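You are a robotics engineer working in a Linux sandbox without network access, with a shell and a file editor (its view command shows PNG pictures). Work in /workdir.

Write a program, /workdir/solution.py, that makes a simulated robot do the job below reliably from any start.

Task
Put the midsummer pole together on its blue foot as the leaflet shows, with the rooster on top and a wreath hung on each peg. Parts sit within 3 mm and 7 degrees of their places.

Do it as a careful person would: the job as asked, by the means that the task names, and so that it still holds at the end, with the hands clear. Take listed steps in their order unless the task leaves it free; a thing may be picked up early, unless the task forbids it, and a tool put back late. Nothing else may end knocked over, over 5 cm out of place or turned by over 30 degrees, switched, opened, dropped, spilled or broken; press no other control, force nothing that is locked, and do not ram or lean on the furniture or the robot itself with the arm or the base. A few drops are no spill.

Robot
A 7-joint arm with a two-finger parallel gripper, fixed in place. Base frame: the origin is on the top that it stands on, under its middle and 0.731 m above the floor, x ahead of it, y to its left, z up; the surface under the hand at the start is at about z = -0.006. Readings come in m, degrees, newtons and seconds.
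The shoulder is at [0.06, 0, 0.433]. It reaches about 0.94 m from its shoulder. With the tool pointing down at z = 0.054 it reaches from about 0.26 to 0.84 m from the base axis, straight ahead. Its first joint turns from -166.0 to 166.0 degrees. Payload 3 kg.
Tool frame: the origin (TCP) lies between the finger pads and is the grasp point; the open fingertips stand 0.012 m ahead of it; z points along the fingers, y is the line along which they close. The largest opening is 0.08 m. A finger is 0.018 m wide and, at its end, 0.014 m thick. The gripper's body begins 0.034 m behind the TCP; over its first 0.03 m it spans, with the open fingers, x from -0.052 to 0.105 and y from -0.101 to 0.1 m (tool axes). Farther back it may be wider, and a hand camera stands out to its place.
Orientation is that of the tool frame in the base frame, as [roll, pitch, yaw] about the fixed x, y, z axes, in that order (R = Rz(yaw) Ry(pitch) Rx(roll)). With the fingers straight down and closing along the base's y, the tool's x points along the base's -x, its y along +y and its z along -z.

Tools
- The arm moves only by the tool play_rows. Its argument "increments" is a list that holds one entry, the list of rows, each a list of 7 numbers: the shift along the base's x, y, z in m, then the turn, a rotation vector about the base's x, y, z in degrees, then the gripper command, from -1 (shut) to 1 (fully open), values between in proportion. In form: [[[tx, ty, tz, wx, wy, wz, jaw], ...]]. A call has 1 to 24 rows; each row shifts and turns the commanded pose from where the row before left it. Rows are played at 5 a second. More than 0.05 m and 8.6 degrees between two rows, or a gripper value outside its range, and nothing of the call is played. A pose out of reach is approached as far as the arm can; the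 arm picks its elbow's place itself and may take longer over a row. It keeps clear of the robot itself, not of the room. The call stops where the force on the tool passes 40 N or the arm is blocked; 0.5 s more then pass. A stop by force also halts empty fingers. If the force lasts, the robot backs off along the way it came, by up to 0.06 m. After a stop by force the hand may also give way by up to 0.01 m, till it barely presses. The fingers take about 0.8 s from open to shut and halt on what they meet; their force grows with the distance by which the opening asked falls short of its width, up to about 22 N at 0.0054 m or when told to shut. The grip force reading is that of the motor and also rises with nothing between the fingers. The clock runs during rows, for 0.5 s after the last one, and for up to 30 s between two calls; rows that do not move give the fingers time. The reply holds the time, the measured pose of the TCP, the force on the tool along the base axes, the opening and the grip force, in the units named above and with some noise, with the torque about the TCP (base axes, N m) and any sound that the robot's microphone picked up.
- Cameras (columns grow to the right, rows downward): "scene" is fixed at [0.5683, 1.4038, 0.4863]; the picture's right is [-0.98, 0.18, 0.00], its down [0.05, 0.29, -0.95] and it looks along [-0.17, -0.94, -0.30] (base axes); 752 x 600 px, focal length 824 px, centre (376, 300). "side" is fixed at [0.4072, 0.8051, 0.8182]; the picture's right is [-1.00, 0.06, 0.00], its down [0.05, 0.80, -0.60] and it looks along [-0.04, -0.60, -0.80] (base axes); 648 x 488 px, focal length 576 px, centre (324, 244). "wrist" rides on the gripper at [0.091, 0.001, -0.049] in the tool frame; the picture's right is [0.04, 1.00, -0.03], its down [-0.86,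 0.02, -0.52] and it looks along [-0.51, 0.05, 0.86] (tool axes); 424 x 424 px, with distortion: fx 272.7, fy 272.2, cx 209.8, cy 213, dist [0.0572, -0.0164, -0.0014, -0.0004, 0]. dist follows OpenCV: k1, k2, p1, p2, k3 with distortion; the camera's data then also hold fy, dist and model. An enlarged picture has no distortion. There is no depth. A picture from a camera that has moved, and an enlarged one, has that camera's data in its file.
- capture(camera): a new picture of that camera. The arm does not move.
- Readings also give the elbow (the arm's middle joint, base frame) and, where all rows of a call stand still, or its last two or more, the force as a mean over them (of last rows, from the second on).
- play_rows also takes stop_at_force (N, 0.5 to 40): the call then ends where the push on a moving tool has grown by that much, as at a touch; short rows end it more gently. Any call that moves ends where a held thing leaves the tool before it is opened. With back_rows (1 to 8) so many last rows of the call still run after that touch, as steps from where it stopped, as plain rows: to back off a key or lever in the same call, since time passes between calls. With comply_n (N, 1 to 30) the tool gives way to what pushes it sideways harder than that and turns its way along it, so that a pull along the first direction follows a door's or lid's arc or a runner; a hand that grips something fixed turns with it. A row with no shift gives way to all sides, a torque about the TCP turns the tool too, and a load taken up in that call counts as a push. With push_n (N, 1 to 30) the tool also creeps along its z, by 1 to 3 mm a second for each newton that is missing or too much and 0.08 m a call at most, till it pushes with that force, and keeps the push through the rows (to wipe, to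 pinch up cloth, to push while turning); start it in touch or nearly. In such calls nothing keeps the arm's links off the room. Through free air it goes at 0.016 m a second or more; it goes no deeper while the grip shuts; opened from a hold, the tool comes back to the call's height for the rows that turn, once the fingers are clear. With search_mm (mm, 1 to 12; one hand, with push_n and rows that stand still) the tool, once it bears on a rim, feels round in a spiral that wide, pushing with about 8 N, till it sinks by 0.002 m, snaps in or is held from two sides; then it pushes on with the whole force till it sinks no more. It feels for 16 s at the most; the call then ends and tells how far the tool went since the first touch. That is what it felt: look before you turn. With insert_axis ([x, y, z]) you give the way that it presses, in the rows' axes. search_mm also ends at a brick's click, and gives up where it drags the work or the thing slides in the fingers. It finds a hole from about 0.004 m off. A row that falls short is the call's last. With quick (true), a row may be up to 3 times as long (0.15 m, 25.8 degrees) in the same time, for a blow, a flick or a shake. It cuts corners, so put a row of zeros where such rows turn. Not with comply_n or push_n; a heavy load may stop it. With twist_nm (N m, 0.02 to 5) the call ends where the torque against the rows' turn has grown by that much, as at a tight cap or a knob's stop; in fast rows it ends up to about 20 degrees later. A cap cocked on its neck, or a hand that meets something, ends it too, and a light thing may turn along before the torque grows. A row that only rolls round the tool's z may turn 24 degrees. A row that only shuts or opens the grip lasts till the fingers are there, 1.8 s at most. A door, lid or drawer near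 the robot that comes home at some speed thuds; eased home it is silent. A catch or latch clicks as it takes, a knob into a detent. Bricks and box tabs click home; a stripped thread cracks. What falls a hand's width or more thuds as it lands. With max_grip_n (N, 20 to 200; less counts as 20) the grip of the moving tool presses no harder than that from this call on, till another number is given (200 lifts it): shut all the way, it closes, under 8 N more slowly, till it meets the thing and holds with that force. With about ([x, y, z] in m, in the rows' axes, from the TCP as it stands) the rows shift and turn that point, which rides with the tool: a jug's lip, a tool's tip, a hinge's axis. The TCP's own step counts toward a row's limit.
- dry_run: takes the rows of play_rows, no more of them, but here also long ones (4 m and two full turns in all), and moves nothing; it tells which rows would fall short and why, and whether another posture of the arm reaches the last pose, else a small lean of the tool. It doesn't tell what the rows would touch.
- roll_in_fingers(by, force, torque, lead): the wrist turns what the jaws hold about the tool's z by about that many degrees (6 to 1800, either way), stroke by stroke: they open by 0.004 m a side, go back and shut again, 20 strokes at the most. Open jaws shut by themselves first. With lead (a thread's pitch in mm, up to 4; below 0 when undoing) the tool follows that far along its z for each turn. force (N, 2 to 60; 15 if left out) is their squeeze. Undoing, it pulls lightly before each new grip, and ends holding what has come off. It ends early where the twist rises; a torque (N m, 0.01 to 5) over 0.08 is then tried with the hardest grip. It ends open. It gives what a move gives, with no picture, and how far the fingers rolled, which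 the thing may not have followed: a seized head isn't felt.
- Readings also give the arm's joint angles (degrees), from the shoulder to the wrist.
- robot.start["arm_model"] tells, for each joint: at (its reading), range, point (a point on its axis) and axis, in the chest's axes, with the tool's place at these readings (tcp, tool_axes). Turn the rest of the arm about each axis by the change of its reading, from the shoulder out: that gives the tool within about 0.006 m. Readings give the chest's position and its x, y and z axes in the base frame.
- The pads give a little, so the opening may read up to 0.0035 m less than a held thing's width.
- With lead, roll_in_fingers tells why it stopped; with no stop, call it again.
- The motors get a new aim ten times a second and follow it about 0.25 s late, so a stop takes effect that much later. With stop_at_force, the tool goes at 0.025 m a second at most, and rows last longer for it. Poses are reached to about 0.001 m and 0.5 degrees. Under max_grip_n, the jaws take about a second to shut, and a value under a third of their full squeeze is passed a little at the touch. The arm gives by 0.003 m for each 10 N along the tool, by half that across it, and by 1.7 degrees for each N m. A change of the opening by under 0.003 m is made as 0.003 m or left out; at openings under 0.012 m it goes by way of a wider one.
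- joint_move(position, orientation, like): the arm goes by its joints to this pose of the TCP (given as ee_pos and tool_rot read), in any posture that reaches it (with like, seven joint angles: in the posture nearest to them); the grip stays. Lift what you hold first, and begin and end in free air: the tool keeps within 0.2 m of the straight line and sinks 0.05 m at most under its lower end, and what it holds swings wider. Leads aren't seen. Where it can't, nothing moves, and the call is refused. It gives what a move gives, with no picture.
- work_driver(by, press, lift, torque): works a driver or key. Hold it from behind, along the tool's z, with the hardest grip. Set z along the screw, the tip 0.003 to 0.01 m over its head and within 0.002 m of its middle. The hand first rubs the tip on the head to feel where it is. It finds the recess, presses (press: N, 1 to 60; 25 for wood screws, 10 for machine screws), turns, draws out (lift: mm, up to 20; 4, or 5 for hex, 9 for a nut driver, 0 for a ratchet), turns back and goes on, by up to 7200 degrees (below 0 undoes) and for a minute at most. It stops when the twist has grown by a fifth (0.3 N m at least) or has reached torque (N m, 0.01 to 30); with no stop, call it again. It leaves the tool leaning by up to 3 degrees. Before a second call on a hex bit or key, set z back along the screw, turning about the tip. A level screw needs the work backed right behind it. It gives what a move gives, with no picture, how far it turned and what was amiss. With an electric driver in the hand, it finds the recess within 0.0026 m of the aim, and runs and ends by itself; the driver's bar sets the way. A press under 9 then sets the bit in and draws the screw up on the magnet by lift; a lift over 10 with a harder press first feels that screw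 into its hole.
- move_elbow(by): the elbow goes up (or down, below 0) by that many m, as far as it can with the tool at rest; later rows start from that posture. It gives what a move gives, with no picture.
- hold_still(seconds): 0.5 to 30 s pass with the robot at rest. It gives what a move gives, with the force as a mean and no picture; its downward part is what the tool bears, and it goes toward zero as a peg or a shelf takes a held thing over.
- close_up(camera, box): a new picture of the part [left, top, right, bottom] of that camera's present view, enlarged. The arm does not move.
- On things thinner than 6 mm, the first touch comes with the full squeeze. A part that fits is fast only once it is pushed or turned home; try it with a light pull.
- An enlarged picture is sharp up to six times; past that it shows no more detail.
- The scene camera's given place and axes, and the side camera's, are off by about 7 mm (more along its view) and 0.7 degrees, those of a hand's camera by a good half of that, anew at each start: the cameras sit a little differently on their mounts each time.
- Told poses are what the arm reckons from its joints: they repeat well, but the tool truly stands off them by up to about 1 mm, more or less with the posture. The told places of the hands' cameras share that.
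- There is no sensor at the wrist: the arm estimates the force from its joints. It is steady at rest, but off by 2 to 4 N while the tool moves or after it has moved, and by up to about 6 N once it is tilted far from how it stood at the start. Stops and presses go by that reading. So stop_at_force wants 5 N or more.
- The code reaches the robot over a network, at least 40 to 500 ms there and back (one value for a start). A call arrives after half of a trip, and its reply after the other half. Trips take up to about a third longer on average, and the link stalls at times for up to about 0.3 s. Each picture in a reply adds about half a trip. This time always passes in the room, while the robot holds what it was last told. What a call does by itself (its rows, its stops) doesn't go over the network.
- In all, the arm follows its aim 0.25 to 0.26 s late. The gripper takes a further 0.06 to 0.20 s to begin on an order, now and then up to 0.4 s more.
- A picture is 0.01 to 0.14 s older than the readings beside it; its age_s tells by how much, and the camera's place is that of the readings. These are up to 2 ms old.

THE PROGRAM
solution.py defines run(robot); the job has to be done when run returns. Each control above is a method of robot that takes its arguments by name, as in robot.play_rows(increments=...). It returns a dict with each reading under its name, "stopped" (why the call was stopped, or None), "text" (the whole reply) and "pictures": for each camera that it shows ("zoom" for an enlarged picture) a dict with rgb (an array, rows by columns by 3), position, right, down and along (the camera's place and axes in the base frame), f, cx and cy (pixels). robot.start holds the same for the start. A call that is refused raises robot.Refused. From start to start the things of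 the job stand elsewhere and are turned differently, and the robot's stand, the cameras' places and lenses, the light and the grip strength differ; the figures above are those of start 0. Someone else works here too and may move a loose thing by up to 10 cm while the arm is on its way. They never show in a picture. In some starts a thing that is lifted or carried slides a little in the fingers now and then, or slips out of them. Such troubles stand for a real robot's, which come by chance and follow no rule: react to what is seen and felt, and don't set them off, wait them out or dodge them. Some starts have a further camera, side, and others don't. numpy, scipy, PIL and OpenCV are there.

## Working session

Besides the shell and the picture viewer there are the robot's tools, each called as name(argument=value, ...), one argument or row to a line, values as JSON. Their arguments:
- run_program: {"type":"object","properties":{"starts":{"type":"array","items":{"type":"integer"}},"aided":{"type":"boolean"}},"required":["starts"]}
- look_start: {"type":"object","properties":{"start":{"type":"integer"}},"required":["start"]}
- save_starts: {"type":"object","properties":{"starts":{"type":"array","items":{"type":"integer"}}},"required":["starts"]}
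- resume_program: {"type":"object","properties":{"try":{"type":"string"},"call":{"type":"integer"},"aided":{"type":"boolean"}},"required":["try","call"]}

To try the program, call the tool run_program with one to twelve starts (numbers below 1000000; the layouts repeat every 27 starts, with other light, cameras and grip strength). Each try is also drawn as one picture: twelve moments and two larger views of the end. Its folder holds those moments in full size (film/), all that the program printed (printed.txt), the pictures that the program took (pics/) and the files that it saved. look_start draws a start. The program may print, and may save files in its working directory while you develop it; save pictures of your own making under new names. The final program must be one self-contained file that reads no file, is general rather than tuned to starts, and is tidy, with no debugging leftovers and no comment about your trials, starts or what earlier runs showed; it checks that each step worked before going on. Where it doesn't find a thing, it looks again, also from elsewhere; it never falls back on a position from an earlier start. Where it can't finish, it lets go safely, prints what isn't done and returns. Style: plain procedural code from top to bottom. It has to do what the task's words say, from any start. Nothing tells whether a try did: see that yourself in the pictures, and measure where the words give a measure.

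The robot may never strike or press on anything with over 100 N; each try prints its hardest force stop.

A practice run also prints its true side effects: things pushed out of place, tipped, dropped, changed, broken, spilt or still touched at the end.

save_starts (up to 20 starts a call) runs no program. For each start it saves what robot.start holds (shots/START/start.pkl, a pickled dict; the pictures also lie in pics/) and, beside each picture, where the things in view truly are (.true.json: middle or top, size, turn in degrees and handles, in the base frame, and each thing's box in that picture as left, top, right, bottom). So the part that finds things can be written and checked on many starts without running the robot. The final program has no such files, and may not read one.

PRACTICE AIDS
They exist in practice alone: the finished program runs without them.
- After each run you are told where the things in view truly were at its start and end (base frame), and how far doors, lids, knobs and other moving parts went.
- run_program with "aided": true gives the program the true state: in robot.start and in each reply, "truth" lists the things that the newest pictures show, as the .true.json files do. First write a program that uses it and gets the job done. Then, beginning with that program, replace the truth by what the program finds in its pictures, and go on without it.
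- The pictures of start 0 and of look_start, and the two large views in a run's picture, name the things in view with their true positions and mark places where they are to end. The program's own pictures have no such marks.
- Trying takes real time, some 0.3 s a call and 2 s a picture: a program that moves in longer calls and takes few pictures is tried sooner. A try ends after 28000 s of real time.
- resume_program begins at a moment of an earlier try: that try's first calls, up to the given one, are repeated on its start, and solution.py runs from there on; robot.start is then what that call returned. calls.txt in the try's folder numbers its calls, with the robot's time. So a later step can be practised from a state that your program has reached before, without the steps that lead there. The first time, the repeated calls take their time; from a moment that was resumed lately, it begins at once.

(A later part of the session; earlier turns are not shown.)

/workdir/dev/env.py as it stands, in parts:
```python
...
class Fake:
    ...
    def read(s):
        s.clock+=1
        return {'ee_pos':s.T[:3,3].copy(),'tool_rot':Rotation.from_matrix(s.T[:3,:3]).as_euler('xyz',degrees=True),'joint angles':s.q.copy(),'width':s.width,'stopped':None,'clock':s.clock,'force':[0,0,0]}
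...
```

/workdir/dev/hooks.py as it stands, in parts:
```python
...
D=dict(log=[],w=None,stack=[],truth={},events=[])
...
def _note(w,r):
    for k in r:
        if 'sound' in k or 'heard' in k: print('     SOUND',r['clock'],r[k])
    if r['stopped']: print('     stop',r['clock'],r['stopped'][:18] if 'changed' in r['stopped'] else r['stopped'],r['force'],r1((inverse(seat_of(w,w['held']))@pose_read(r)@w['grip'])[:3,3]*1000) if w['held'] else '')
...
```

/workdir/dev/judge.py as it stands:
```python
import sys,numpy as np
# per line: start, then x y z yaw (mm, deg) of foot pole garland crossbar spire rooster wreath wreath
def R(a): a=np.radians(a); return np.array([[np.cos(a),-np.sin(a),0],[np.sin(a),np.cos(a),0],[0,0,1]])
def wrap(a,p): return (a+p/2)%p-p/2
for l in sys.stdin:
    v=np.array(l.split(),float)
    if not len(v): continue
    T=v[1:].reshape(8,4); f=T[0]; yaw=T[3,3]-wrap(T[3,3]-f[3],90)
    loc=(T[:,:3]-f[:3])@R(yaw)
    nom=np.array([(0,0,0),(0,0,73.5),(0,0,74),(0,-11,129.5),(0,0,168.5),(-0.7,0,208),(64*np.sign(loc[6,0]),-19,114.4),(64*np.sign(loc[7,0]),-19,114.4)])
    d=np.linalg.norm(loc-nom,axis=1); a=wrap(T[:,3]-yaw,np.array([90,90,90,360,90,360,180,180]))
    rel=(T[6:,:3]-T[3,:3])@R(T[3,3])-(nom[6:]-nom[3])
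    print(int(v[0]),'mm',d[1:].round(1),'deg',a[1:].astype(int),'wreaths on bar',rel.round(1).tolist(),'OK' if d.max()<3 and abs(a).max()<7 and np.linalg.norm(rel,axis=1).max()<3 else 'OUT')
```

```bash
cd /workdir && python3 dev/judge.py <<E
2741 414 -246 20 -67 414 -246 93 -157 415 -247 94 22 425 -242 149 113 414 -246 188 -67 415 -246 228 113 458 -297 134 116 406 -180 134 -67
2742 426 -259 26 -39 426 -259 100 51 427 -260 100 -130 419 -267 155 -39 426 -260 194 -132 426 -259 234 -42 366 -231 140 141 464 -314 140 -40
2743 487 149 21 88 488 149 95 -2 488 149 95 89 488 160 151 178 488 149 190 0 489 149 229 180 552 168 135 -3 424 170 136 -1
2744 425 -194 21 -54 425 -194 94 -144 425 -194 95 -144 434 -187 150 126 425 -194 189 126 426 -194 229 125 478 -234 135 -54 403 -131 135 -54
2745 415 152 17 42 415 152 90 42 415 152 91 -138 407 145 146 -48 415 152 185 132 415 153 225 -48 359 188 131 -48 443 92 131 130
2746 369 -170 22 -34 369 -169 95 -124 368 -169 95 55 375 -160 151 146 369 -169 190 -34 369 -169 229 146 433 -189 136 145 326 -118 136 146
2747 481 -174 18 -112 481 -174 91 68 481 -175 92 -21 477 -184 147 -22 481 -174 186 68 481 -174 226 -23 414 -166 132 -21 533 -216 132 157
2748 441 -295 25 130 441 -295 99 -50 442 -295 99 -50 450 -287 154 130 441 -294 193 -140 442 -294 233 129 497 -331 140 -63 415 -233 139 -49
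2749 106 -455 21 -137 106 -455 95 133 106 -455 95 133 114 -448 151 133 105 -455 190 133 106 -455 229 132 164 -490 135 132 76 -395 135 133
2750 378 -231 19 -99 378 -232 92 171 378 -232 93 81 376 -243 148 -9 378 -232 187 81 378 -232 227 -10 312 -242 133 -9 439 -262 133 172
E
ls runs/038_start2750; head -5 runs/038_start2750/calls.txt | cut -c1-300; for s in 2742 2746 2750; do echo == $s; grep -n -i "stop\|force" runs/038_start$s/calls.txt | cut -c1-260 | grep -v "stop_at_force" | head; done
```

```text
2741 mm [0.5 1.4 1.1 0.5 1.  1.6 0.7] deg [ 0 -1  0  0  0  3  0] wreaths on bar [[0.5, -0.9, 0.1], [0.5, 1.3, 0.1]] OK
2742 mm [0.5 1.4 0.7 1.1 0.7 3.  0.5] deg [ 0 -1  0 -3 -3  0 -1] wreaths on bar [[0.2, 2.6, 0.1], [0.5, -0.2, 0.1]] OUT
2743 mm [1.1 1.  0.8 1.1 1.3 2.3 0.7] deg [ 0  1  0  2  2 -1  1] wreaths on bar [[0.3, -2.2, -0.9], [0.3, 0.2, 0.1]] OK
2744 mm [0.5 0.  0.7 0.5 0.8 0.7 0.5] deg [ 0  0  0  0 -1  0  0] wreaths on bar [[0.1, 0.0, 0.1], [-0.5, 0.2, 0.1]] OK
2745 mm [0.5 0.  0.6 0.5 0.7 1.5 0.9] deg [ 0  0  0  0  0  0 -2] wreaths on bar [[-0.1, 1.1, 0.1], [-0.5, -0.7, 0.1]] OK
2746 mm [1.1 1.7 1.  1.1 1.8 1.2 0.8] deg [ 0 -1  0  0  0 -1  0] wreaths on bar [[-0.3, -0.4, 0.1], [0.1, 0.6, 0.1]] OK
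2747 mm [0.5 1.  0.6 0.5 0.7 1.8 0.6] deg [ 0  1  0  0 -1  1 -1] wreaths on bar [[-1.2, 1.1, 0.1], [-0.1, -0.7, 0.1]] OK
2748 mm [0.5 1.  1.2 1.1 1.6 1.1 1. ] deg [  0   0   0   0  -1 -13   1] wreaths on bar [[0.1, 0.3, 1.1], [-0.1, 0.1, 0.1]] OUT
2749 mm [0.5 0.  0.7 1.1 0.7 1.3 0.5] deg [ 0  0  0  0 -1 -1  0] wreaths on bar [[-0.8, 0.1, -0.9], [0.7, -0.4, -0.9]] OK
2750 mm [1.1 1.  1.3 1.1 1.3 2.3 2.4] deg [ 0  0  0  0 -1  0  1] wreaths on bar [[0.6, -1.0, 0.1], [1.2, -0.9, 0.1]] OK
calls.txt
film
film.png
pics
printed.txt
solution.py
1 1.1 s play_rows
2 1.4 s close_up
3 3.5 s joint_move
4 5.3 s joint_move
5 5.6 s close_up
== 2742
== 2746
== 2750
```

View /workdir/runs/038_start2748/film.png

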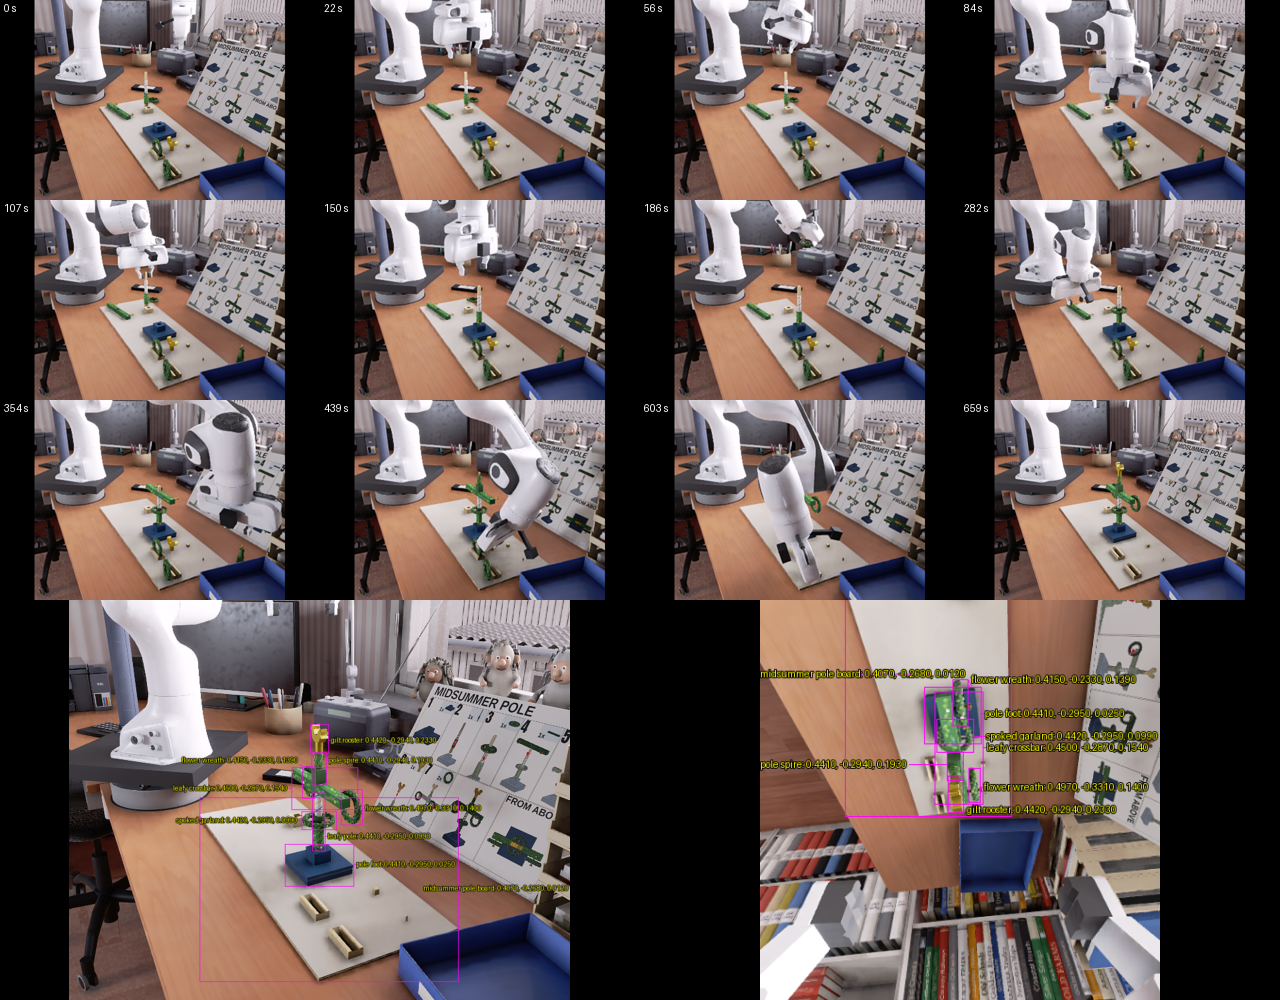

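```bash
cd /workdir && cat dev/hooks.py; for s in 2742 2746 2750; do echo == $s; awk 'NF>4' runs/038_start$s/calls.txt | head -20; done; ls runs/038_start2750/pics | wc -l; ls runs/038_start2750/pics | head; ls runs/038_start2750/film
```

```text
import pickle,time
np.set_printoptions(precision=2,suppress=True,linewidth=200)
NAMES={'pole foot':'foot','leafy pole':'pole','spoked garland':'garland','leafy crossbar':'crossbar','pole spire':'spire','gilt rooster':'rooster','flower wreath':'wreath'}
def truepose(t):
    k=NAMES[t['name']]; c=np.array(t['centre'])
    T=frame(c)@about('z',t['yaw'])
    if k=='wreath': return T@about('x',90)
    return T@at(*dict(foot=(0,0,-20),pole=(0,0,-81.5),garland=(0,0,-7),crossbar=(0,11,-7.5),spire=(0,0,-31.5),rooster=(0.7,0,-21))[k])
def trueposes(things):
    out={};ws=0
    for t in things:
        if t['name'] in NAMES:
            n=NAMES[t['name']]
            if n=='wreath': n=['first','second'][ws]+' wreath'; ws+=1
            out[n]=truepose(t)
    return out
import traceback
D=dict(log=[],w=None,stack=[],truth={},events=[])
def world_copy(w): return {k:(dict(v) if isinstance(v,dict) else list(v) if isinstance(v,list) else v) for k,v in w.items() if k not in('robot','reading')}|{'reading':{k:w['reading'][k] for k in('ee_pos','tool_rot','width','clock','joint angles')}}
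def truth_now(w):
    if 'truth' not in w['robot'].start: return {}
    new=trueposes(w['robot'].capture(camera='scene')['truth'])
    if 'first wreath' in new and 'second wreath' not in new: del new['first wreath']
    D['truth'].update(new); return D['truth']
def err(w,n):
    if n not in w['poses']: return 'unknown'
    P=tool_pose(w)@w['grip'] if n==w['held'] else w['poses'][n]; k=kind_of(n)
    c=[T for m,T in D['truth'].items() if kind_of(m)==k]
    if not c: return str(middle_of(n,P)*1000)
    T=min(c,key=lambda T:apart(T,P)[0]); T=min((T@a for a in ALIKE[k]),key=lambda T:apart(T,P)[1])
    return '%s %s'%(((middle_of(n,P)-middle_of(n,T))*1000).round(1),turn_between(T,P).round(1))
def wrap(fn,after=None,before=None):
    f=globals()[fn]
    def g(w,*a,**k):
        D['w']=w; D['stack'].append(fn+(':'+a[0] if a and isinstance(a[0],str) else '')); t=time.process_time()
        b=before(w,*a) if before else None
        try: r=f(w,*a,**k)
        finally: D['stack'].pop()
        if after: after(w,r,b,time.process_time()-t,*a)
        return r
    globals()[fn]=g
def _tv(w,v,b,t,*a):
    v['id']=len(D['log'])
    D['log'].append({**v,'rgb':cv2.imencode('.jpg',v['rgb'],[1,97,cv2.IMWRITE_JPEG_SAMPLING_FACTOR,0x111111])[1],'tag':'/'.join(D['stack']),'wide':len(a)<2})
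wrap('take_view',_tv)
def event(fn):
    def b(w,*a):
        a=[[v['id'] for v in x] if isinstance(x,list) and x and isinstance(x[0],dict) else {c:v['id'] for c,v in x.items()} if isinstance(x,dict) else x for x in a]
        D['events'].append((fn,world_copy(w),a,dict(D['truth']))); return world_copy(w)
    return b
def clk(w): return '[%.0f]'%w['reading']['clock']
def _gb(w,r,b,t):
    truth_now(w); print(clk(w),'bearings',w['cameras'],'fix',w['fixes']['wrist'][:3,3]*1000,turn_between(np.eye(4),w['fixes']['wrist']),'foot',err(w,'foot'),'cpu %.0f'%t)
wrap('get_bearings',_gb)
wrap('calibrate',None,event('calibrate'))
def _rec(w,r,b,t,*a):
    truth_now(w); print(clk(w),'recognise',r,'cpu %.0f'%t,' '.join(n[:3]+err(w,n).split(']')[0]+']' for n in w['poses']))
wrap('recognise',_rec,event('recognise'))
def _loc(w,r,b,t,n,*a):
    truth_now(w); print(clk(w),'locate',n,err(w,n),D['sh'],'up %.2f low %.1f'%(w['poses'][n][2,2],1000*(skin_of(n,w['poses'][n])[:,2].min()-w['ground'])),'cpu %.0f'%t)
wrap('locate',_loc)
def _rf(w,r,b,t,*a): D['sh']=r[1]
wrap('refit',_rf,event('refit')); wrap('fit_loose',_rf,event('fit_loose'))
def _la(w,r,b,t,n,*a):
    if D['sh'].min()<0.55: print(clk(w),'  again',err(w,n),D['sh'])
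wrap('look_again',_la)
def desc(T): return 'h%d t%d'%((np.degrees(np.arctan2(T[0,1],-T[1,1]))-np.degrees(np.arctan2(T[1,3],T[0,3]-0.06)))%360, np.round(np.degrees(np.arctan2(T[2,0],-T[2,2]))))
def _pg(w,r,b,t,n,*a):
    if 'choose_facing' not in D['stack'] and 'plan_shift:'+n not in D['stack']: print(clk(w),'  plan %.1f'%r['cost'],*((desc(r['take']),desc(r['put']),(inverse(w['poses'][n])@r['take'])[:3,3]*1000) if 'take' in r else ()),'cpu %.0f'%t)
wrap('plan_grip',_pg); wrap('choose_facing',lambda w,r,b,t:print('facing cpu %.0f'%t))
wrap('plan_shift',lambda w,r,b,t,n:print(clk(w),'  shift %.1f'%r['cost'],desc(r['take']) if 'take' in r else '','cpu %.0f'%t))
wrap('plan_regrip',lambda w,r,b,t,n:print(clk(w),'  regrip',desc(w['poses'][n]@r[0]),r[0][:3,3]*1000,'cpu %.0f'%t))
DROP=[]
def _pk(w,r,b,t,n,*a):
    truth_now(w); print(clk(w),'  picked, width %.1f'%(1000*w['held width']),err(w,n))
    if n in DROP:
        DROP.remove(n); rng=np.random.default_rng(int(w['reading']['clock']*1000))
        to=w['poses']['foot'][:3,3]-tool_pose(w)[:3,3]; to[2]=0
        for _ in range(10):
            T=frame(to*rng.uniform(0,0.3)+np.r_[rng.normal(0,0.015,2),rng.uniform(0,0.06)])@tool_pose(w)@frame(turn=rng.normal(0,12,3))
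            if posture(w,T) is not None and room(w,T,posture(w,T),obstacles(w))>0.01: travel(w,T); break
        print('DROP',n); w['held']=None; set_opening(w,w['held width']+0.025); w['held']=n; set_opening(w,0); print('did not fall')
wrap('pick',_pk)
def r1(v): return str(np.round(v,1)+0).replace('  ',' ')
def _fs(w,r,b,t,*a): D['ss']=' st%s%s'%(r1(D['x'][:10]),r[1])
wrap('fit_stack',_fs); wrap('sight_stack',None,event('sight_stack'))
_fo=fit_outline
def fit_outline(*a):
    r=_fo(*a); D.setdefault('fo',[]).append(r[1]); D['x']=r[0]; return r
def _sg(w,r,b,t,n,views):
    g0,g1=b['grip'],w['grip']; print(clk(w),'  e%d'%(len(D['events'])-1),'grip',r1((g1[:3,3]-g0[:3,3])*1000),r1(turn_between(g0,g1)),len(D['fo']),max(D['fo'],key=np.mean),D.pop('ss',''),'at',r1((inverse(seat_of(w,n))@tool_pose(w)@g1)[:3,3]*1000))
wrap('sight_grip',_sg,lambda w,*a:(D.update(fo=[]),event('sight_grip')(w,*a))[1])
def _in(w,r,b,t,n,*a):
    tr=truth_now(w); print(clk(w),'  e%d'%(len(D['events'])-1),'inspect',n,'err',err(w,n),' '.join('%s%s'%(m[:2],sh)+('%.1f/%.0f'%misplacement(w,m) if m!='foot' else '') for m,sh in r.items()))
    if tr: print('      true:',' '.join('%s%s%d'%(m[:2],((inverse(frame(tr['foot'][:3,3]-w['poses']['foot'][:3,3])@w['poses']['foot'])@tr[m])[:3,3]*1000).round(0).astype(int),turn_between(w['poses']['foot']@RESTS[kind_of(m)][0][0],tr[m])[2]) for m in tr if m!='foot' and (kind_of(m)==kind_of(n) or n=='second wreath')))
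wrap('inspect',_in,event('inspect')); wrap('line_up')
def _note(w,r):
    for k in r:
        if 'sound' in k or 'heard' in k: print('     SOUND',r['clock'],r[k])
    if r['stopped']: print('     stop',r['clock'],r['stopped'][:18] if 'changed' in r['stopped'] else r['stopped'],r['force'],r1((inverse(seat_of(w,w['held']))@pose_read(r)@w['grip'])[:3,3]*1000) if w['held'] else '')
wrap('note',None,_note)
_run=run
def run(robot):
    if 'truth' in robot.start: D['truth']=trueposes(robot.start['truth'])
    import io,contextlib,sys
    out=io.StringIO()
    with contextlib.redirect_stdout(out):
        try: _run(robot)
        except Exception: traceback.print_exc(file=sys.stdout)
    open('out.txt','w').write(out.getvalue())
    print('\n'.join(l for l in out.getvalue().splitlines() if (l[0] not in '[ ' and not l.startswith('facing')) or 'SOUND' in l))
    pickle.dump((D['log'],D['events']),open('log.pkl','wb'))
== 2742
== 2746
== 2750
260
000_scene.json
000_scene.png
000_side.json
000_side.png
000_wrist.json
000_wrist.png
002_zoom.json
002_zoom.png
006_zoom.json
006_zoom.png
00_0s.png
01_34s.png
02_57s.png
03_94s.png
04_135s.png
05_189s.png
06_236s.png
07_344s.png
08_479s.png
09_621s.png
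10_689s.png
11_804s.png
```

View /workdir/runs/038_start2750/film.png

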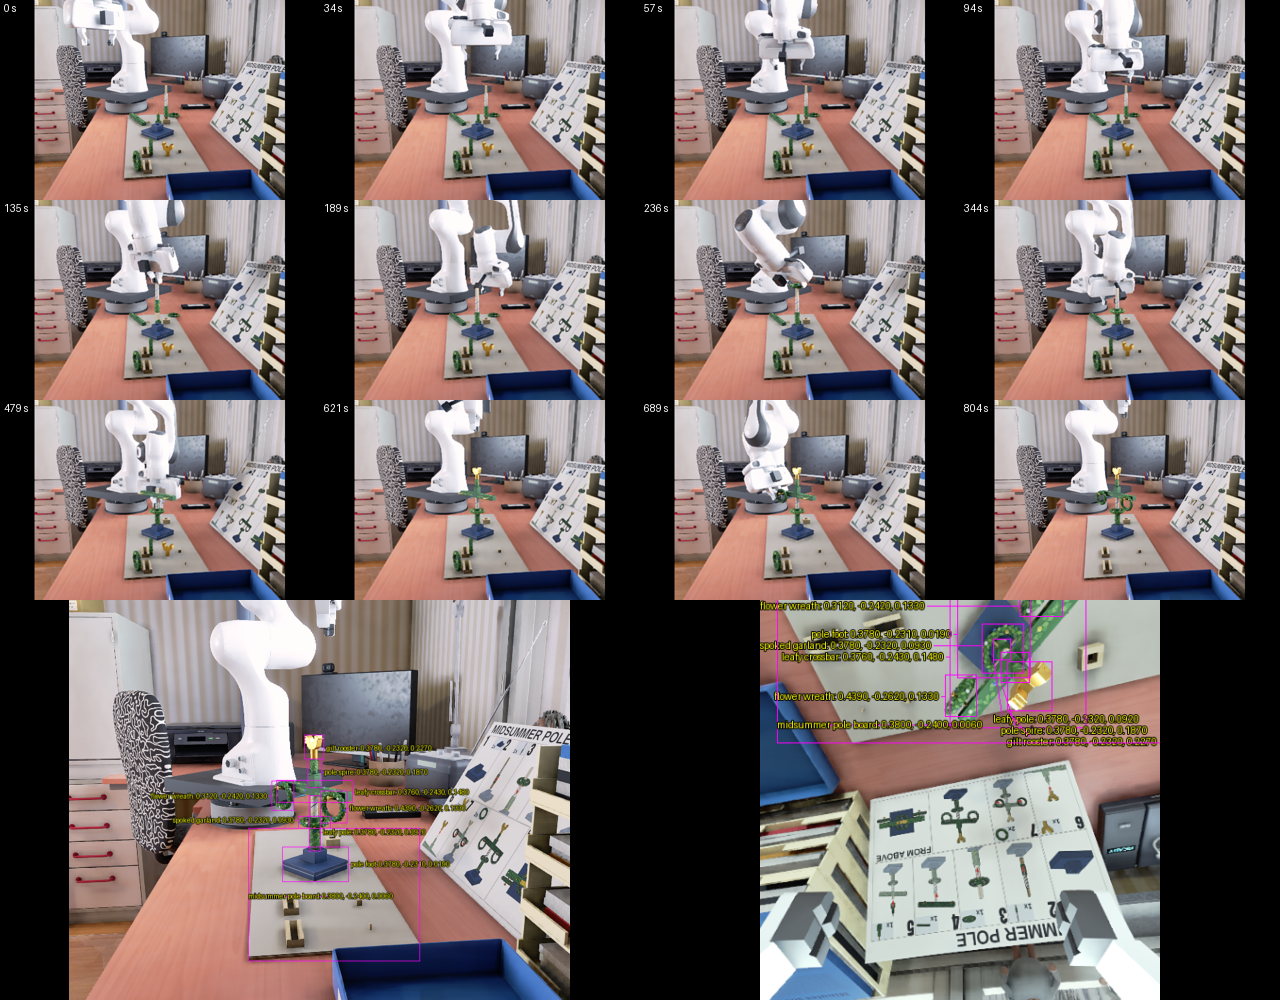

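```bash
cd /workdir && python3 - <<'E'
for s in (2750,2742,2746):
    L=[l.split() for l in open(f'runs/038_start{s}/calls.txt')]
    out=[];t0=0
    for l in L:
        t=float(l[1]); k={'play_rows':'p','close_up':'c','joint_move':'j'}.get(l[3],l[3])
        n=int(l[0])
        out.append((f'\n[{n}@{t0:.0f}] ' if n%40==1 else '')+(k+f'{t-t0:.0f} ' if k=='p' else k)); t0=t
    print(s,''.join(out))
E
grep -l "stop" runs/03[3-7]*/out.txt | xargs grep -h "stop " | grep -v "stopped in row\|left the tool" | cut -c1-200 | head -20
```

```text
2750 
[1@0] p1 cjjcjjccjjjccjjjjccjjccjjjjccjjjcjjcjjj
[41@50] cjjjcjjcjjjjjcjjjcjjcjjcjjcp2 cjjcjcp3 jjjjc
[81@111] p2 p1 p3 cp2 p1 p1 p2 p4 jjjccp2 p2 p1 p1 ccp2 p1 p1 ccp2 p1 p1 p3 p3 p2 p2 p1 p3 jp2 ccjj
[121@171] ccjjjjcjjjjjcp5 jjjp4 p4 jcp2 p1 p3 cp2 p1 p1 p2 p4 jjjjccp2 p1 p1 p1 
[161@239] ccp2 p1 p1 ccp2 p1 p1 ccp2 p1 p1 p3 p3 ccp2 p1 p1 p3 p5 p2 p2 p1 p3 jjjp1 ccjjccjj
[201@327] jjcjjcp3 jjjjcp2 p1 p3 cp2 p1 p1 p2 p4 p3 jjjjjjccp5 p1 p1 p1 ccp2 p1 p1 c
[241@395] cp2 p1 p1 p3 p3 p2 p2 p1 p3 jjjp2 ccjjccjjjjcjjjjjcp4 jjjjjjjj
[281@463] cp2 p1 p3 cp2 p1 p1 p1 p4 jjjjjjjccp2 p2 p1 p1 ccp2 p1 p1 ccp2 p1 p1 p3 p2 p2 p2 p1 p3 j
[321@524] p2 ccjjjccjjjcjjjcp3 jjjcp2 p1 p3 cp2 p1 p4 jjjjccp8 p1 p1 p1 cc
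[361@585] p4 p1 p1 ccp4 p1 p1 p3 p2 p2 p2 p1 p3 jjp2 ccjjccjjjcjjcp4 jcp2 p1 p3 cp2 p1 p1 
[401@652] p2 p4 jjjjjp3 jccp5 p1 p1 p1 ccp2 p1 p1 p3 p1 p1 p1 p1 p2 p2 jjjjp2 ccjjccjj
[441@716] jjcjjcp5 jcp2 p1 p3 cp1 p1 p1 p2 p4 jjccp2 p2 p1 p1 ccp2 p1 p1 ccp2 p1 p1 ccp2 p1 
[481@770] ccp2 p1 p1 p3 p1 p1 p1 p1 p1 p3 jjjp2 ccjjjccj
2742 
[1@0] p1 cjjcjjccjjjjccjjjjjccjjccjjjccjjjcjjjcj
[41@48] jjcjjjcjjjjcjjcjjcjjjcjjjcjjcp2 cjjcjjjcp3 j
[81@113] jjcp2 p1 p3 cp2 p1 p1 p2 p4 jjjccp2 p1 p1 p1 ccp1 p1 p1 ccp2 p1 p1 p3 p3 p2 p2 p1 p3 jp2 c
[121@171] cjjjccjjcjjjjjcp5 jjjjjcjjjjjjcjjjcjjjcjjj
[161@232] jjjcjcjjjcjjjcjjjcp5 jjcp2 p1 p3 p1 cp2 p2 p4 jjjp2 p2 jjjcj
[201@295] jjcjjjcjjjcjjcjjjcjjjcjjjjjcp7 jjjjjcp2 p1 p3 cp2 
[241@362] p1 p1 p2 p4 jjjjjccp2 p1 p1 p1 ccp2 p1 p1 p3 p3 ccp2 p1 p1 p3 p5 p2 p2 p1 p3 jjjjjp1 c
[281@428] cjjccjjcjjjjcp3 jjcp2 p1 p3 cp2 p1 p1 p2 p4 jjjjjjjjjjccp2 p1 
[321@517] p1 p1 ccp2 p1 p1 ccp2 p1 p1 p4 p3 p2 p2 p1 p3 jjp2 ccjjjccjjjcjjjcp2 jjj
[361@577] jcp2 p1 p3 cp2 p1 p1 p2 p4 jjjjjjjccp2 p1 p1 p1 ccp2 p1 p1 p3 p2 p2 p2 p1 p3 jp2 ccj
[401@639] jjccjjjcjjjjjjcp5 jjjjjjjjcp2 p1 p3 cp2 p1 p1 p2 p4 jjjjjj
[441@704] ccp5 p2 p1 p1 ccp4 p1 p1 p3 p2 p2 p2 p2 p3 jjp2 ccjjjccjjjcjcp5 jjjcp1 p1 
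[481@769] p4 cp1 p1 p1 p2 p4 jjjjjccp2 p1 p1 p1 ccp2 p1 p1 p3 p1 p1 p1 p1 p2 p2 jjjjp2 ccjjj
[521@827] ccjjjjjcjjjcp3 jjcp2 p1 p3 cp1 p1 p1 p1 p4 jjjjjjjccp5 p1 p1 p1 cc
[561@888] p5 p1 p1 p2 p2 p1 p1 p1 p1 p3 jjjp2 ccjjjccj
2746 
[1@0] p2 cjjjcjjccjjjjccjjjjccjjccjjjjccjjjcjjjc
[41@57] jjjcjjjcjjjjjcjjcjjcjjjcjjjcjjcp3 cjjcjjjj
[81@129] cp3 jjjcp2 p1 p3 cp2 p1 p1 p2 p3 p2 p2 jjjcjjjcjjjcjjjcjjcjjjc
[121@196] jjcjcp6 jjjjcp2 p1 p3 cp2 p1 p1 p2 p4 jjjjccp2 p2 p1 p1 ccp2 p1 p2 ccp2 p1 p1 
[161@264] p4 p3 p2 p3 p2 p3 jjp2 ccjjjccjjjjcjjjjjjjcp5 jjjjp2 jp2 jp3 j
[201@342] cp2 p2 p3 cp2 p2 p1 p2 p4 jjjjjjccp2 p2 p1 p2 ccp2 p1 p1 p4 p3 ccp2 p1 p2 p3 p5 p2 p3 p2 p3 
[241@414] jjjjp2 ccjjccjjcjjjjjcp3 jjjjjjjcp2 p1 p3 cp2 p2 p4 p3 jjj
[281@517] jjjjjccp5 p2 p1 p1 ccp4 p1 p1 ccp5 p1 p1 p3 p3 p2 p2 p2 p3 jjp2 ccjjjccjjj
[321@590] cjjjcp3 jjjjjcp2 p1 p4 cp2 p1 p1 p1 p4 jjjccp3 p2 p1 p1 ccp2 p1 p2 p4 p2 p3 p3 p2 
[361@660] p3 jjp2 ccjjjjccjjjcjjjjjcp4 jjjjcp2 p1 p3 cp2 p1 p1 p2 p4 jjj
[401@730] jjjccp8 p2 p1 p1 ccp5 p1 p1 ccp2 p1 p1 ccp5 p1 p2 p4 p2 p2 p3 p2 p3 jjp2 ccjjjcc
[441@803] jjjjcjjjcp5 jjjjjcp2 p2 p3 cp2 p1 p1 p2 p4 jjjjjccp2 p2 p1 p1 ccp2 p1 
[481@873] p1 p3 p2 p2 p1 p1 p2 p3 jjjp2 ccjjccjjcjjjcp5 jjcp2 p1 p4 cp2 p1 p1 p2 p4 jj
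[521@944] jjjjjccp5 p2 p2 p1 ccp6 p1 p1 p3 p2 p1 p1 p1 p2 p3 jjjjjp2 ccjjjjjjccp3 
[561@1014] jp4 p2 p2 p1 p1 p2 p2 p3 jp2 ccjjjjccp3 jjjjp4 p2 p2 p1 p1 p1 p2 p3 jp2 ccjjjj
[601@1089] ccj
```

```bash
cd /workdir && cp solution.py /workdir/dev/final_038.py && python3 - <<'E'
s=open('dev/hooks.py').read()
s=s.replace("""def _note(w,r):
""","""def _note(w,r):
    if np.linalg.norm(r['force'])>14 or (r['stopped'] and 'changed' not in r['stopped'] and 'left the' not in r['stopped']): print('FORCE',r['clock'],'/'.join(D['stack']),[f.name for f in traceback.extract_stack()[-9:-3] if f.name!='g'],w['held'],r['force'],r['stopped'])
""")
open('dev/hooks.py','w').write(s)
E
cat src/*.py dev/hooks.py > solution.py
```

```text
(no output)
```

run_program(
  starts=[2750,2742,2746],
)

```text
start 2750: the program ran to its end; ended at 1020 s after 637 calls; force stops 0; side effects: none; picture: runs/039_start2750/film.png
truly, at the start (base frame, m): pole foot middle [0.378, -0.231, 0.019], turned -99.0 degrees; leafy pole middle [0.326, -0.099, 0.08], turned -48.0 degrees; spoked garland middle [0.294, 0.01, 0.006], turned 125.0 degrees; leafy crossbar middle [0.205, -0.131, 0.006], turned 152.0 degrees; pole spire middle [0.323, -0.151, 0.03], turned -93.0 degrees; gilt rooster middle [0.506, -0.355, 0.02], turned -171.0 degrees; flower wreath middle [0.461, -0.378, 0.025], turned 131.0 degrees; flower wreath middle [0.488, -0.472, 0.025], turned 148.0 degrees; midsummer pole board middle [0.38, -0.24, 0.006], turned -48.0 degrees
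truly, at the end (base frame, m): pole foot middle [0.378, -0.231, 0.019], turned -99.0 degrees; leafy pole middle [0.378, -0.231, 0.092], turned 171.0 degrees; spoked garland middle [0.378, -0.232, 0.093], turned 81.0 degrees; leafy crossbar middle [0.377, -0.242, 0.148], turned -8.0 degrees; pole spire middle [0.378, -0.231, 0.187], turned 81.0 degrees; gilt rooster middle [0.378, -0.231, 0.227], turned -9.0 degrees; flower wreath middle [0.313, -0.243, 0.133], turned -8.0 degrees; flower wreath middle [0.439, -0.258, 0.133], turned 172.0 degrees; midsummer pole board middle [0.38, -0.24, 0.006], turned -48.0 degrees
truly, parts that move: disc player play key slides from 0 (shut) to 2 (open) mm: -0 at the start, -0 to -0 on the way, -0 at the end; disc player lid turns from 0 (shut) to 75 (open) degrees: -0 at the start, -0 to -0 on the way, -0 at the end
Trying again: the second wreath did not sit well.
Trying again: the first wreath did not sit well.
The midsummer pole is put together.

start 2742: the program ran to its end; ended at 852 s after 535 calls; force stops 1, the hardest at 40 N; side effects: none; picture: runs/039_start2742/film.png
truly, at the start (base frame, m): pole foot middle [0.426, -0.259, 0.026], turned -39.0 degrees; leafy pole middle [0.377, -0.105, 0.088], turned 129.0 degrees; spoked garland middle [0.292, -0.073, 0.013], turned 111.0 degrees; leafy crossbar middle [0.247, -0.144, 0.014], turned 135.0 degrees; pole spire middle [0.552, -0.425, 0.038], turned 68.0 degrees; gilt rooster middle [0.527, -0.302, 0.027], turned -150.0 degrees; flower wreath middle [0.49, -0.373, 0.032], turned 140.0 degrees; flower wreath middle [0.523, -0.482, 0.032], turned 115.0 degrees; midsummer pole board middle [0.423, -0.248, 0.013], turned -51.0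 degrees
truly, at the end (base frame, m): pole foot middle [0.426, -0.259, 0.026], turned -39.0 degrees; leafy pole middle [0.426, -0.259, 0.1], turned 51.0 degrees; spoked garland middle [0.426, -0.26, 0.1], turned -38.0 degrees; leafy crossbar middle [0.433, -0.251, 0.155], turned 141.0 degrees; pole spire middle [0.426, -0.259, 0.194], turned -130.0 degrees; gilt rooster middle [0.426, -0.259, 0.234], turned 138.0 degrees; flower wreath middle [0.487, -0.286, 0.14], turned -39.0 degrees; flower wreath middle [0.387, -0.206, 0.14], turned 141.0 degrees; midsummer pole board middle [0.423, -0.248, 0.013], turned -51.0 degrees
truly, parts that move: disc player play key slides from 0 (shut) to 2 (open) mm: -0 at the start, -0 to -0 on the way, -0 at the end; disc player lid turns from 0 (shut) to 75 (open) degrees: -0 at the start, -0 to -0 on the way, -0 at the end
Trying again: the garland has been moved.
FORCE 484.2 pick:spire/note ['mount', 'pick', 'grasp', 'close_on', 'set_opening'] None [0.3, -0.6, -0.5] stopped in row 1: the force on the tool passed its limit at 40 N (the readings are from after the stop); the commanded pose is now the measured one
The midsummer pole is put together.

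start 2746: the program ran to its end; ended at 1047 s after 578 calls; force stops 0; side effects: none; picture: runs/039_start2746/film.png
truly, at the start (base frame, m): pole foot middle [0.369, -0.17, 0.022], turned -34.0 degrees; leafy pole middle [0.348, -0.029, 0.083], turned 55.0 degrees; spoked garland middle [0.297, 0.011, 0.009], turned 144.0 degrees; leafy crossbar middle [0.236, -0.099, 0.009], turned 139.0 degrees; pole spire middle [0.529, -0.162, 0.033], turned -58.0 degrees; gilt rooster middle [0.403, -0.045, 0.023], turned -73.0 degrees; flower wreath middle [0.496, -0.302, 0.028], turned 156.0 degrees; flower wreath middle [0.571, -0.362, 0.028], turned 127.0 degrees; midsummer pole leaflet middle [0.665, 0.059, 0.128], turned -45.0 degrees; disc player play key middle [0.5, 0.301, 0.036], slid to -0.0 (shut 0.0, open 0.002); shaggy troll figure middle [0.814, 0.324, 0.225], turned -113.0 degrees; tall troll figure middle [0.684, 0.429, 0.224], turned -44.0 degrees; mobile phone middle [0.684, 0.302, 0.0], turned 56.0 degrees; folded glasses middle [0.437, 0.415, 0.057], turned -9.0 degrees; disc player middle [0.473, 0.396, 0.015], turned -37.0 degrees; disc player lid middle [0.439, 0.418, 0.031], turned to -0.0 degrees (shut 0.0, open 75.0)
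truly, at the end (base frame, m): pole foot middle [0.369, -0.17, 0.022], turned -34.0 degrees; leafy pole middle [0.369, -0.17, 0.095], turned -35.0 degrees; spoked garland middle [0.369, -0.17, 0.095], turned 55.0 degrees; leafy crossbar middle [0.376, -0.161, 0.151], turned 145.0 degrees; pole spire middle [0.369, -0.17, 0.19], turned 56.0 degrees; gilt rooster middle [0.37, -0.17, 0.229], turned 147.0 degrees; flower wreath middle [0.433, -0.19, 0.135], turned 144.0 degrees; flower wreath middle [0.327, -0.119, 0.136], turned 146.0 degrees; midsummer pole board middle [0.428, -0.157, 0.009], turned -37.0 degrees
truly, parts that move: disc player play key slides from 0 (shut) to 2 (open) mm: -0 at the start, -0 to -0 on the way, -0 at the end; disc player lid turns from 0 (shut) to 75 (open) degrees: -0 at the start, -0 to -0 on the way, -0 at the end
Trying again: the spire slipped out of the fingers.
The midsummer pole is put together.
```

```bash
cd /workdir && grep -c "" runs/039_start2742/out.txt; grep -B6 -A6 FORCE runs/039_start2742/out.txt | cut -c1-200; python3 - <<'E'
import glob,re
# a stop logged right before a "picked" line, with nothing held, in row 1 or 2
for f in sorted(glob.glob('runs/0[2-3]*/out.txt')):
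    L=open(f).read().splitlines()
    for i,l in enumerate(L):
        if 'picked' in l:
            t=float(l[1:l.index(']')])
            for m in L[max(0,i-3):i]:
                g=re.match(r'\s+stop ([\d.]+) (.*)',m)
                if g and 'limit' in m:
                    name=[x for x in L[:i] if 'locate' in x][-1].split()[2]
                    print(f,name,t,m[:130])
E
sed -n 284,292p runs/038_start2750/calls.txt; sed -n 334,342p runs/038_start2746/calls.txt
```

```text
62
[418]   e34 grip [-0.2 -0.8 -0.7] [-0.2 0.2 0.2] 1 [0.51 0.67]  st[-1.2 0.2 0.  0.1 0.3 0.3 0.  0. -0.8 -0.2][0.64 0.71] at [-0.3 34.8 52.8]
[425]   e36 grip [-0.1 0.  0.2] [0.1 0. 0.1] 1 [0.54 0.7 ]  st[ 0.3 0.4 0.2 0.  0.  0.  0.  0. -0.1 0. ][0.79 0.65] at [-0.3 -0.9 37.4]
     stop 437.9 stopped in row 7:  [0.9, 0.5, 1.5] [-0.8 -0.3 0.5]
[455]   e37 inspect crossbar err [ 425.69 -258.91  155.67] ga[0.74 0.72]0.6/1 cr[0.78 0.72]0.3/0
[467] locate spire [ 550.73 -425.14   29.22] [0.79 0.8 ] up 1.00 low -0.0 cpu 1
[467]   plan 0.1 h138 t0 h295 t0 [-0.  0. 40.] cpu 0
FORCE 484.2 pick:spire/note ['mount', 'pick', 'grasp', 'close_on', 'set_opening'] None [0.3, -0.6, -0.5] stopped in row 1: the force on the tool passed its limit at 40 N (the readings are from after t
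     stop 484.2 stopped in row 1: the force on the tool passed its limit at 40 N (the readings are from after the stop); the commanded pose is now the measured one [0.3, -0.6, -0.5] 
[488]   picked, width 11.9 [ 550.34 -425.43   79.24]
[499]   e43 grip [ 0.5 -0.6 -1.4] [0. 0. 2.1] 1 [0.8  0.73]  st[-0.9 0.1 0.5 -0.1 0.1 0.1 0.5 -0.3 -0.5 0.4][0.74 0.81] at [30.1 18. 38.5]
[506]   e45 grip [-0.1 0.  0.2] [ 0. -0.2 0.8] 1 [0.81 0.68]  st[-0.7 0.1 0.2 -0.1 0.2 0.1 0.3 -0.1 0.3 -0.4][0.74 0.82] at [ 0.1 0.6 23. ]
     stop 517.4 stopped in row 9:  [-0.1, -0.6, 2.5] [-0.9 -1.1 0.9]
[534]   e46 inspect spire err [ 425.97 -259.49  185.91] ga[0.7 0.7]0.4/1 cr[0.81 0.78]0.1/1 sp[0.68 0.59]0.6/2
runs/028_start2702/out.txt rooster 562.0      stop 558.5 stopped in row 2: the force on the tool passed its limit at 40 N (the readings are from after the stop); the comma
runs/032_start2717/out.txt rooster 481.0      stop 477.6 stopped in row 1: the force on the tool passed its limit at 40 N (the readings are from after the stop); the comma
runs/039_start2742/out.txt spire 488.0      stop 484.2 stopped in row 1: the force on the tool passed its limit at 40 N (the readings are from after the stop); the comma
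284 469.5 s play_rows
285 469.8 s close_up
286 471.3 s play_rows
287 472.5 s play_rows
288 473.7 s play_rows
289 475.1 s play_rows
290 478.7 s play_rows
291 480.4 s joint_move
292 482.3 s joint_move
334 613.6 s play_rows
335 617.4 s play_rows
336 617.9 s close_up
337 619.7 s play_rows
338 621.1 s play_rows
339 622.5 s play_rows
340 623.9 s play_rows
341 627.7 s play_rows
342 629.6 s joint_move
```

```bash
cd /workdir && grep -h "limit" runs/*/out.txt runs/*/printed.txt | cut -c1-160 | head -20; grep -l "limit" runs/*/out.txt
```

```text
     stop 615.3 the force on the tool passed its limit at 51 N (the readings are from after the stop); the commanded pose is now the measured one [-0.5, 0.8, -1
Trying again: a move fell short (the force on the tool passed its limit at 51 N (the readings are from after the stop); the commanded pose is now the measured o
     stop 683.1 the force on the tool passed its limit at 40 N (the readings are from after the stop); the commanded pose is now the measured one [-0.5, 0.8, 0.
Trying again: a move fell short (the force on the tool passed its limit at 40 N (the readings are from after the stop); the commanded pose is now the measured o
     stop 756.3 the force on the tool passed its limit at 50 N (the readings are from after the stop); the commanded pose is now the measured one [0.5, -1.2, -0
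Trying again: a move fell short (the force on the tool passed its limit at 50 N (the readings are from after the stop); the commanded pose is now the measured o
     stop 775.5 the force on the tool passed its limit at 52 N (the readings are from after the stop); the commanded pose is now the measured one [1.2, -1.7, -1
Trying again: a move fell short (the force on the tool passed its limit at 52 N (the readings are from after the stop); the commanded pose is now the measured o
     stop 844.7 the force on the tool passed its limit at 40 N (the readings are from after the stop); the commanded pose is now the measured one [-0.4, -0.3, -
Trying again: a move fell short (the force on the tool passed its limit at 40 N (the readings are from after the stop); the commanded pose is now the measured o
     stop 911.6 the force on the tool passed its limit at 40 N (the readings are from after the stop); the commanded pose is now the measured one [-2.5, -0.7, -
Trying again: a move fell short (the force on the tool passed its limit at 40 N (the readings are from after the stop); the commanded pose is now the measured o
     stop 982.7 the force on the tool passed its limit at 62 N (the readings are from after the stop); the commanded pose is now the measured one [-0.1, 0.7, 1.
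Trying again: a move fell short (the force on the tool passed its limit at 62 N (the readings are from after the stop); the commanded pose is now the measured o
     stop 558.5 stopped in row 2: the force on the tool passed its limit at 40 N (the readings are from after the stop); the commanded pose is now the measured 
     stop 853.5 stopped in row 14: the force on the tool passed its limit at 40 N (the readings are from after the stop); the commanded pose is now the measured
     stop 364.5 the force on the tool passed its limit at 80 N (the readings are from after the stop); the commanded pose is now the measured one [-6.0, 8.7, -1
Trying again: a move fell short (the force on the tool passed its limit at 80 N (the readings are from after the stop); the commanded pose is now the measured o
     stop 399.0 the force on the tool passed its limit at 48 N (the readings are from after the stop); the commanded pose is now the measured one [-1.0, -0.7, 0
Trying again: a move fell short (the force on the tool passed its limit at 48 N (the readings are from after the stop); the commanded pose is now the measured o
runs/021_start21/out.txt
runs/028_start2702/out.txt
runs/028_start2706/out.txt
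runs/029_start2706/out.txt
runs/029_start4/out.txt
runs/032_start2717/out.txt
runs/039_start2742/out.txt
```

```bash
cd /workdir && cat > solution.py <<'E'
import numpy as np
from scipy.spatial.transform import Rotation
def run(robot):
    r=robot.start; w0=r['width']; print('start',r['ee_pos'],r['tool_rot'],w0)
    home=np.array(r['ee_pos']); y=Rotation.from_euler('xyz',r['tool_rot'],degrees=True).as_matrix()[:,1]
    J=lambda o:o/0.04-1
    last=[r]
    def P(rows,tag=None,**k):
        t=last[0]['clock']; r=last[0]=robot.play_rows(increments=[[list(map(float,x)) for x in rows]],**k)
        if tag: print(tag,'%.1fs'%(r['clock']-t),'w',r['width'],'ff',r['finger_force'],'F',r['force'],(r['stopped'] or '')[:75])
        return r
    Z=lambda o:[0,0,0,0,0,0,J(o)]
    def reset(off):
        P([Z(w0)]*2)
        for _ in range(2): P([[*(home+y*off-np.array(last[0]['ee_pos'])),0,0,0,J(w0)],Z(w0)])
    P([Z(0)]*2,'as now')
    for off in (0,0.001,-0.001):
        reset(off); P([Z(0)]*2,'%g plain'%off)
        reset(off); P([Z(0.016)]*2,'%g   to 16'%off); P([Z(0)]*2,'%g   then shut'%off)
        reset(off); P([Z(o) for o in np.arange(w0-0.003,0.0115,-0.003)]+[Z(0)]*2,'%g steps'%off)
        reset(off); P([Z(0)]*2,'%g max20'%off,max_grip_n=20); P([Z(w0)],max_grip_n=200)
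        reset(off); P([Z(0)]*2,'%g max40'%off,max_grip_n=40); P([Z(w0)],max_grip_n=200)
    reset(0)
E
```

```text
(no output)
```

resume_program(
  try="038_start2750",
  call=288,
)

```text
start 2750: the program ran to its end; ended at 576 s after 73 calls; force stops 0; side effects: none; picture: runs/040_start2750/film.png
truly, at the start (base frame, m): pole foot middle [0.378, -0.231, 0.019], turned -99.0 degrees; leafy pole middle [0.326, -0.099, 0.08], turned -48.0 degrees; spoked garland middle [0.294, 0.01, 0.006], turned 125.0 degrees; leafy crossbar middle [0.205, -0.131, 0.006], turned 152.0 degrees; pole spire middle [0.323, -0.151, 0.03], turned -93.0 degrees; gilt rooster middle [0.506, -0.355, 0.02], turned -171.0 degrees; flower wreath middle [0.461, -0.378, 0.025], turned 131.0 degrees; flower wreath middle [0.488, -0.472, 0.025], turned 148.0 degrees; midsummer pole board middle [0.38, -0.24, 0.006], turned -48.0 degrees
truly, at the end (base frame, m): pole foot middle [0.378, -0.231, 0.019], turned -99.0 degrees; leafy pole middle [0.378, -0.231, 0.092], turned 171.0 degrees; spoked garland middle [0.378, -0.232, 0.093], turned 81.0 degrees; leafy crossbar middle [0.376, -0.243, 0.148], turned -10.0 degrees; pole spire middle [0.321, -0.151, 0.03], turned -94.0 degrees; gilt rooster middle [0.506, -0.355, 0.02], turned -171.0 degrees; flower wreath middle [0.461, -0.378, 0.025], turned 131.0 degrees; flower wreath middle [0.488, -0.472, 0.025], turned 148.0 degrees; midsummer pole board middle [0.38, -0.24, 0.006], turned -48.0 degrees; midsummer pole leaflet middle [0.691, -0.081, 0.125], turned -47.0 degrees; pocket diary middle [0.297, 0.225, 0.001], turned -50.0 degrees; disc player play key middle [0.53, 0.196, 0.033], slid to -0.0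 (shut 0.0, open 0.002)
truly, parts that move: disc player play key slides from 0 (shut) to 2 (open) mm: -0 at the start, -0 to -0 on the way, -0 at the end; disc player lid turns from 0 (shut) to 75 (open) degrees: -0 at the start, -0 to -0 on the way, -0 at the end
start [0.3222, -0.1519, 0.0391] [-180.0, 0.1, 87.0] 0.0256
as now 1.4s w 0.012 ff 45.0 F [0.4, -0.1, -0.2] 
0 plain 1.6s w 0.012 ff 45.5 F [0.6, -0.1, -0.8] 
0   to 16 1.6s w 0.016 ff 0.1 F [0.4, -0.1, -0.8] 
0   then shut 1.5s w 0.012 ff 44.8 F [0.4, -0.1, -0.8] 
0 steps 2.1s w 0.012 ff 45.0 F [0.0, -0.6, -1.2] 
0 max20 2.3s w 0.012 ff 18.1 F [0.6, -0.9, -1.5] 
0 max40 1.8s w 0.012 ff 35.9 F [0.4, -1.3, -1.5] 
0.001 plain 1.6s w 0.012 ff 45.1 F [0.4, -1.3, -1.4] 
0.001   to 16 1.9s w 0.016 ff 0.0 F [-0.1, -1.0, -1.4] 
0.001   then shut 1.5s w 0.012 ff 45.0 F [-0.1, -1.1, -1.4] 
0.001 steps 2.1s w 0.012 ff 45.1 F [0.2, -1.2, -1.9] 
0.001 max20 2.2s w 0.012 ff 18.2 F [0.2, -0.3, -1.7] 
0.001 max40 1.8s w 0.012 ff 36.7 F [0.0, -0.4, -1.6] 
-0.001 plain 1.7s w 0.012 ff 45.1 F [1.1, -0.3, -1.3] 
-0.001   to 16 1.4s w 0.016 ff 0.0 F [0.2, 0.0, -1.4] 
-0.001   then shut 1.4s w 0.012 ff 45.0 F [0.2, 0.0, -1.4] 
-0.001 steps 2.4s w 0.012 ff 45.0 F [-0.3, -0.1, -0.1] 
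-0.001 max20 2.2s w 0.012 ff 17.5 F [-0.4, 0.4, -1.0] 
-0.001 max40 1.8s w 0.012 ff 35.9 F [-0.3, 0.6, -1.6]
```

```bash
cd /workdir && cp solution.py dev/closing.py && cat > solution.py <<'E'
def run(robot):
    print(robot.start.get('stopped'), '|', robot.start['text'][:400])
E
```

```text
(no output)
```

resume_program(
  try="038_start2750",
  call=289,
)

```text
start 2750: the program ran to its end; ended at 475 s after 0 calls; force stops 0; side effects: wj pole spire is still touched; picture: runs/041_start2750/film.png
truly, at the start (base frame, m): pole foot middle [0.378, -0.231, 0.019], turned -99.0 degrees; leafy pole middle [0.326, -0.099, 0.08], turned -48.0 degrees; spoked garland middle [0.294, 0.01, 0.006], turned 125.0 degrees; leafy crossbar middle [0.205, -0.131, 0.006], turned 152.0 degrees; pole spire middle [0.323, -0.151, 0.03], turned -93.0 degrees; gilt rooster middle [0.506, -0.355, 0.02], turned -171.0 degrees; flower wreath middle [0.461, -0.378, 0.025], turned 131.0 degrees; flower wreath middle [0.488, -0.472, 0.025], turned 148.0 degrees; midsummer pole board middle [0.38, -0.24, 0.006], turned -48.0 degrees
truly, at the end (base frame, m): pole foot middle [0.378, -0.231, 0.019], turned -99.0 degrees; leafy pole middle [0.378, -0.231, 0.092], turned 171.0 degrees; spoked garland middle [0.378, -0.232, 0.093], turned 81.0 degrees; leafy crossbar middle [0.376, -0.243, 0.148], turned -10.0 degrees; pole spire middle [0.322, -0.152, 0.031], turned -93.0 degrees; gilt rooster middle [0.506, -0.355, 0.02], turned -171.0 degrees; flower wreath middle [0.461, -0.378, 0.025], turned 131.0 degrees; flower wreath middle [0.488, -0.472, 0.025], turned 148.0 degrees; midsummer pole board middle [0.38, -0.24, 0.006], turned -48.0 degrees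; midsummer pole leaflet middle [0.691, -0.081, 0.125], turned -47.0 degrees; pocket diary middle [0.297, 0.225, 0.001], turned -50.0 degrees; disc player play key middle [0.53, 0.196, 0.033], slid to -0.0 (shut 0.0, open 0.002)
truly, parts that move: disc player play key slides from 0 (shut) to 2 (open) mm: -0 at the start, -0 to -0 on the way, -0 at the end
None | clock: 475.1
ee_pos: [0.3218, -0.1516, 0.0392]
tool_rot: [-180.0, 0.1, 87.0]
force: [0.4, -0.1, -0.1]
mean force: [0.43, -0.1, -0.08]
torque: [0.1, 0.18, -0.05]
width: 0.012
finger_force: 44.9
joint angles: [-30.7, 36.7, 1.2, 161.3, 2.7, -18.1, 60.7]
elbow: [0.2802, -0.1288, 0.6371]
joints allow a turn about the tool's z of: [120.0, -340.0]
chest position: [-0.0, -0.0001, 0.4331]
chest axes: [[1.0
```

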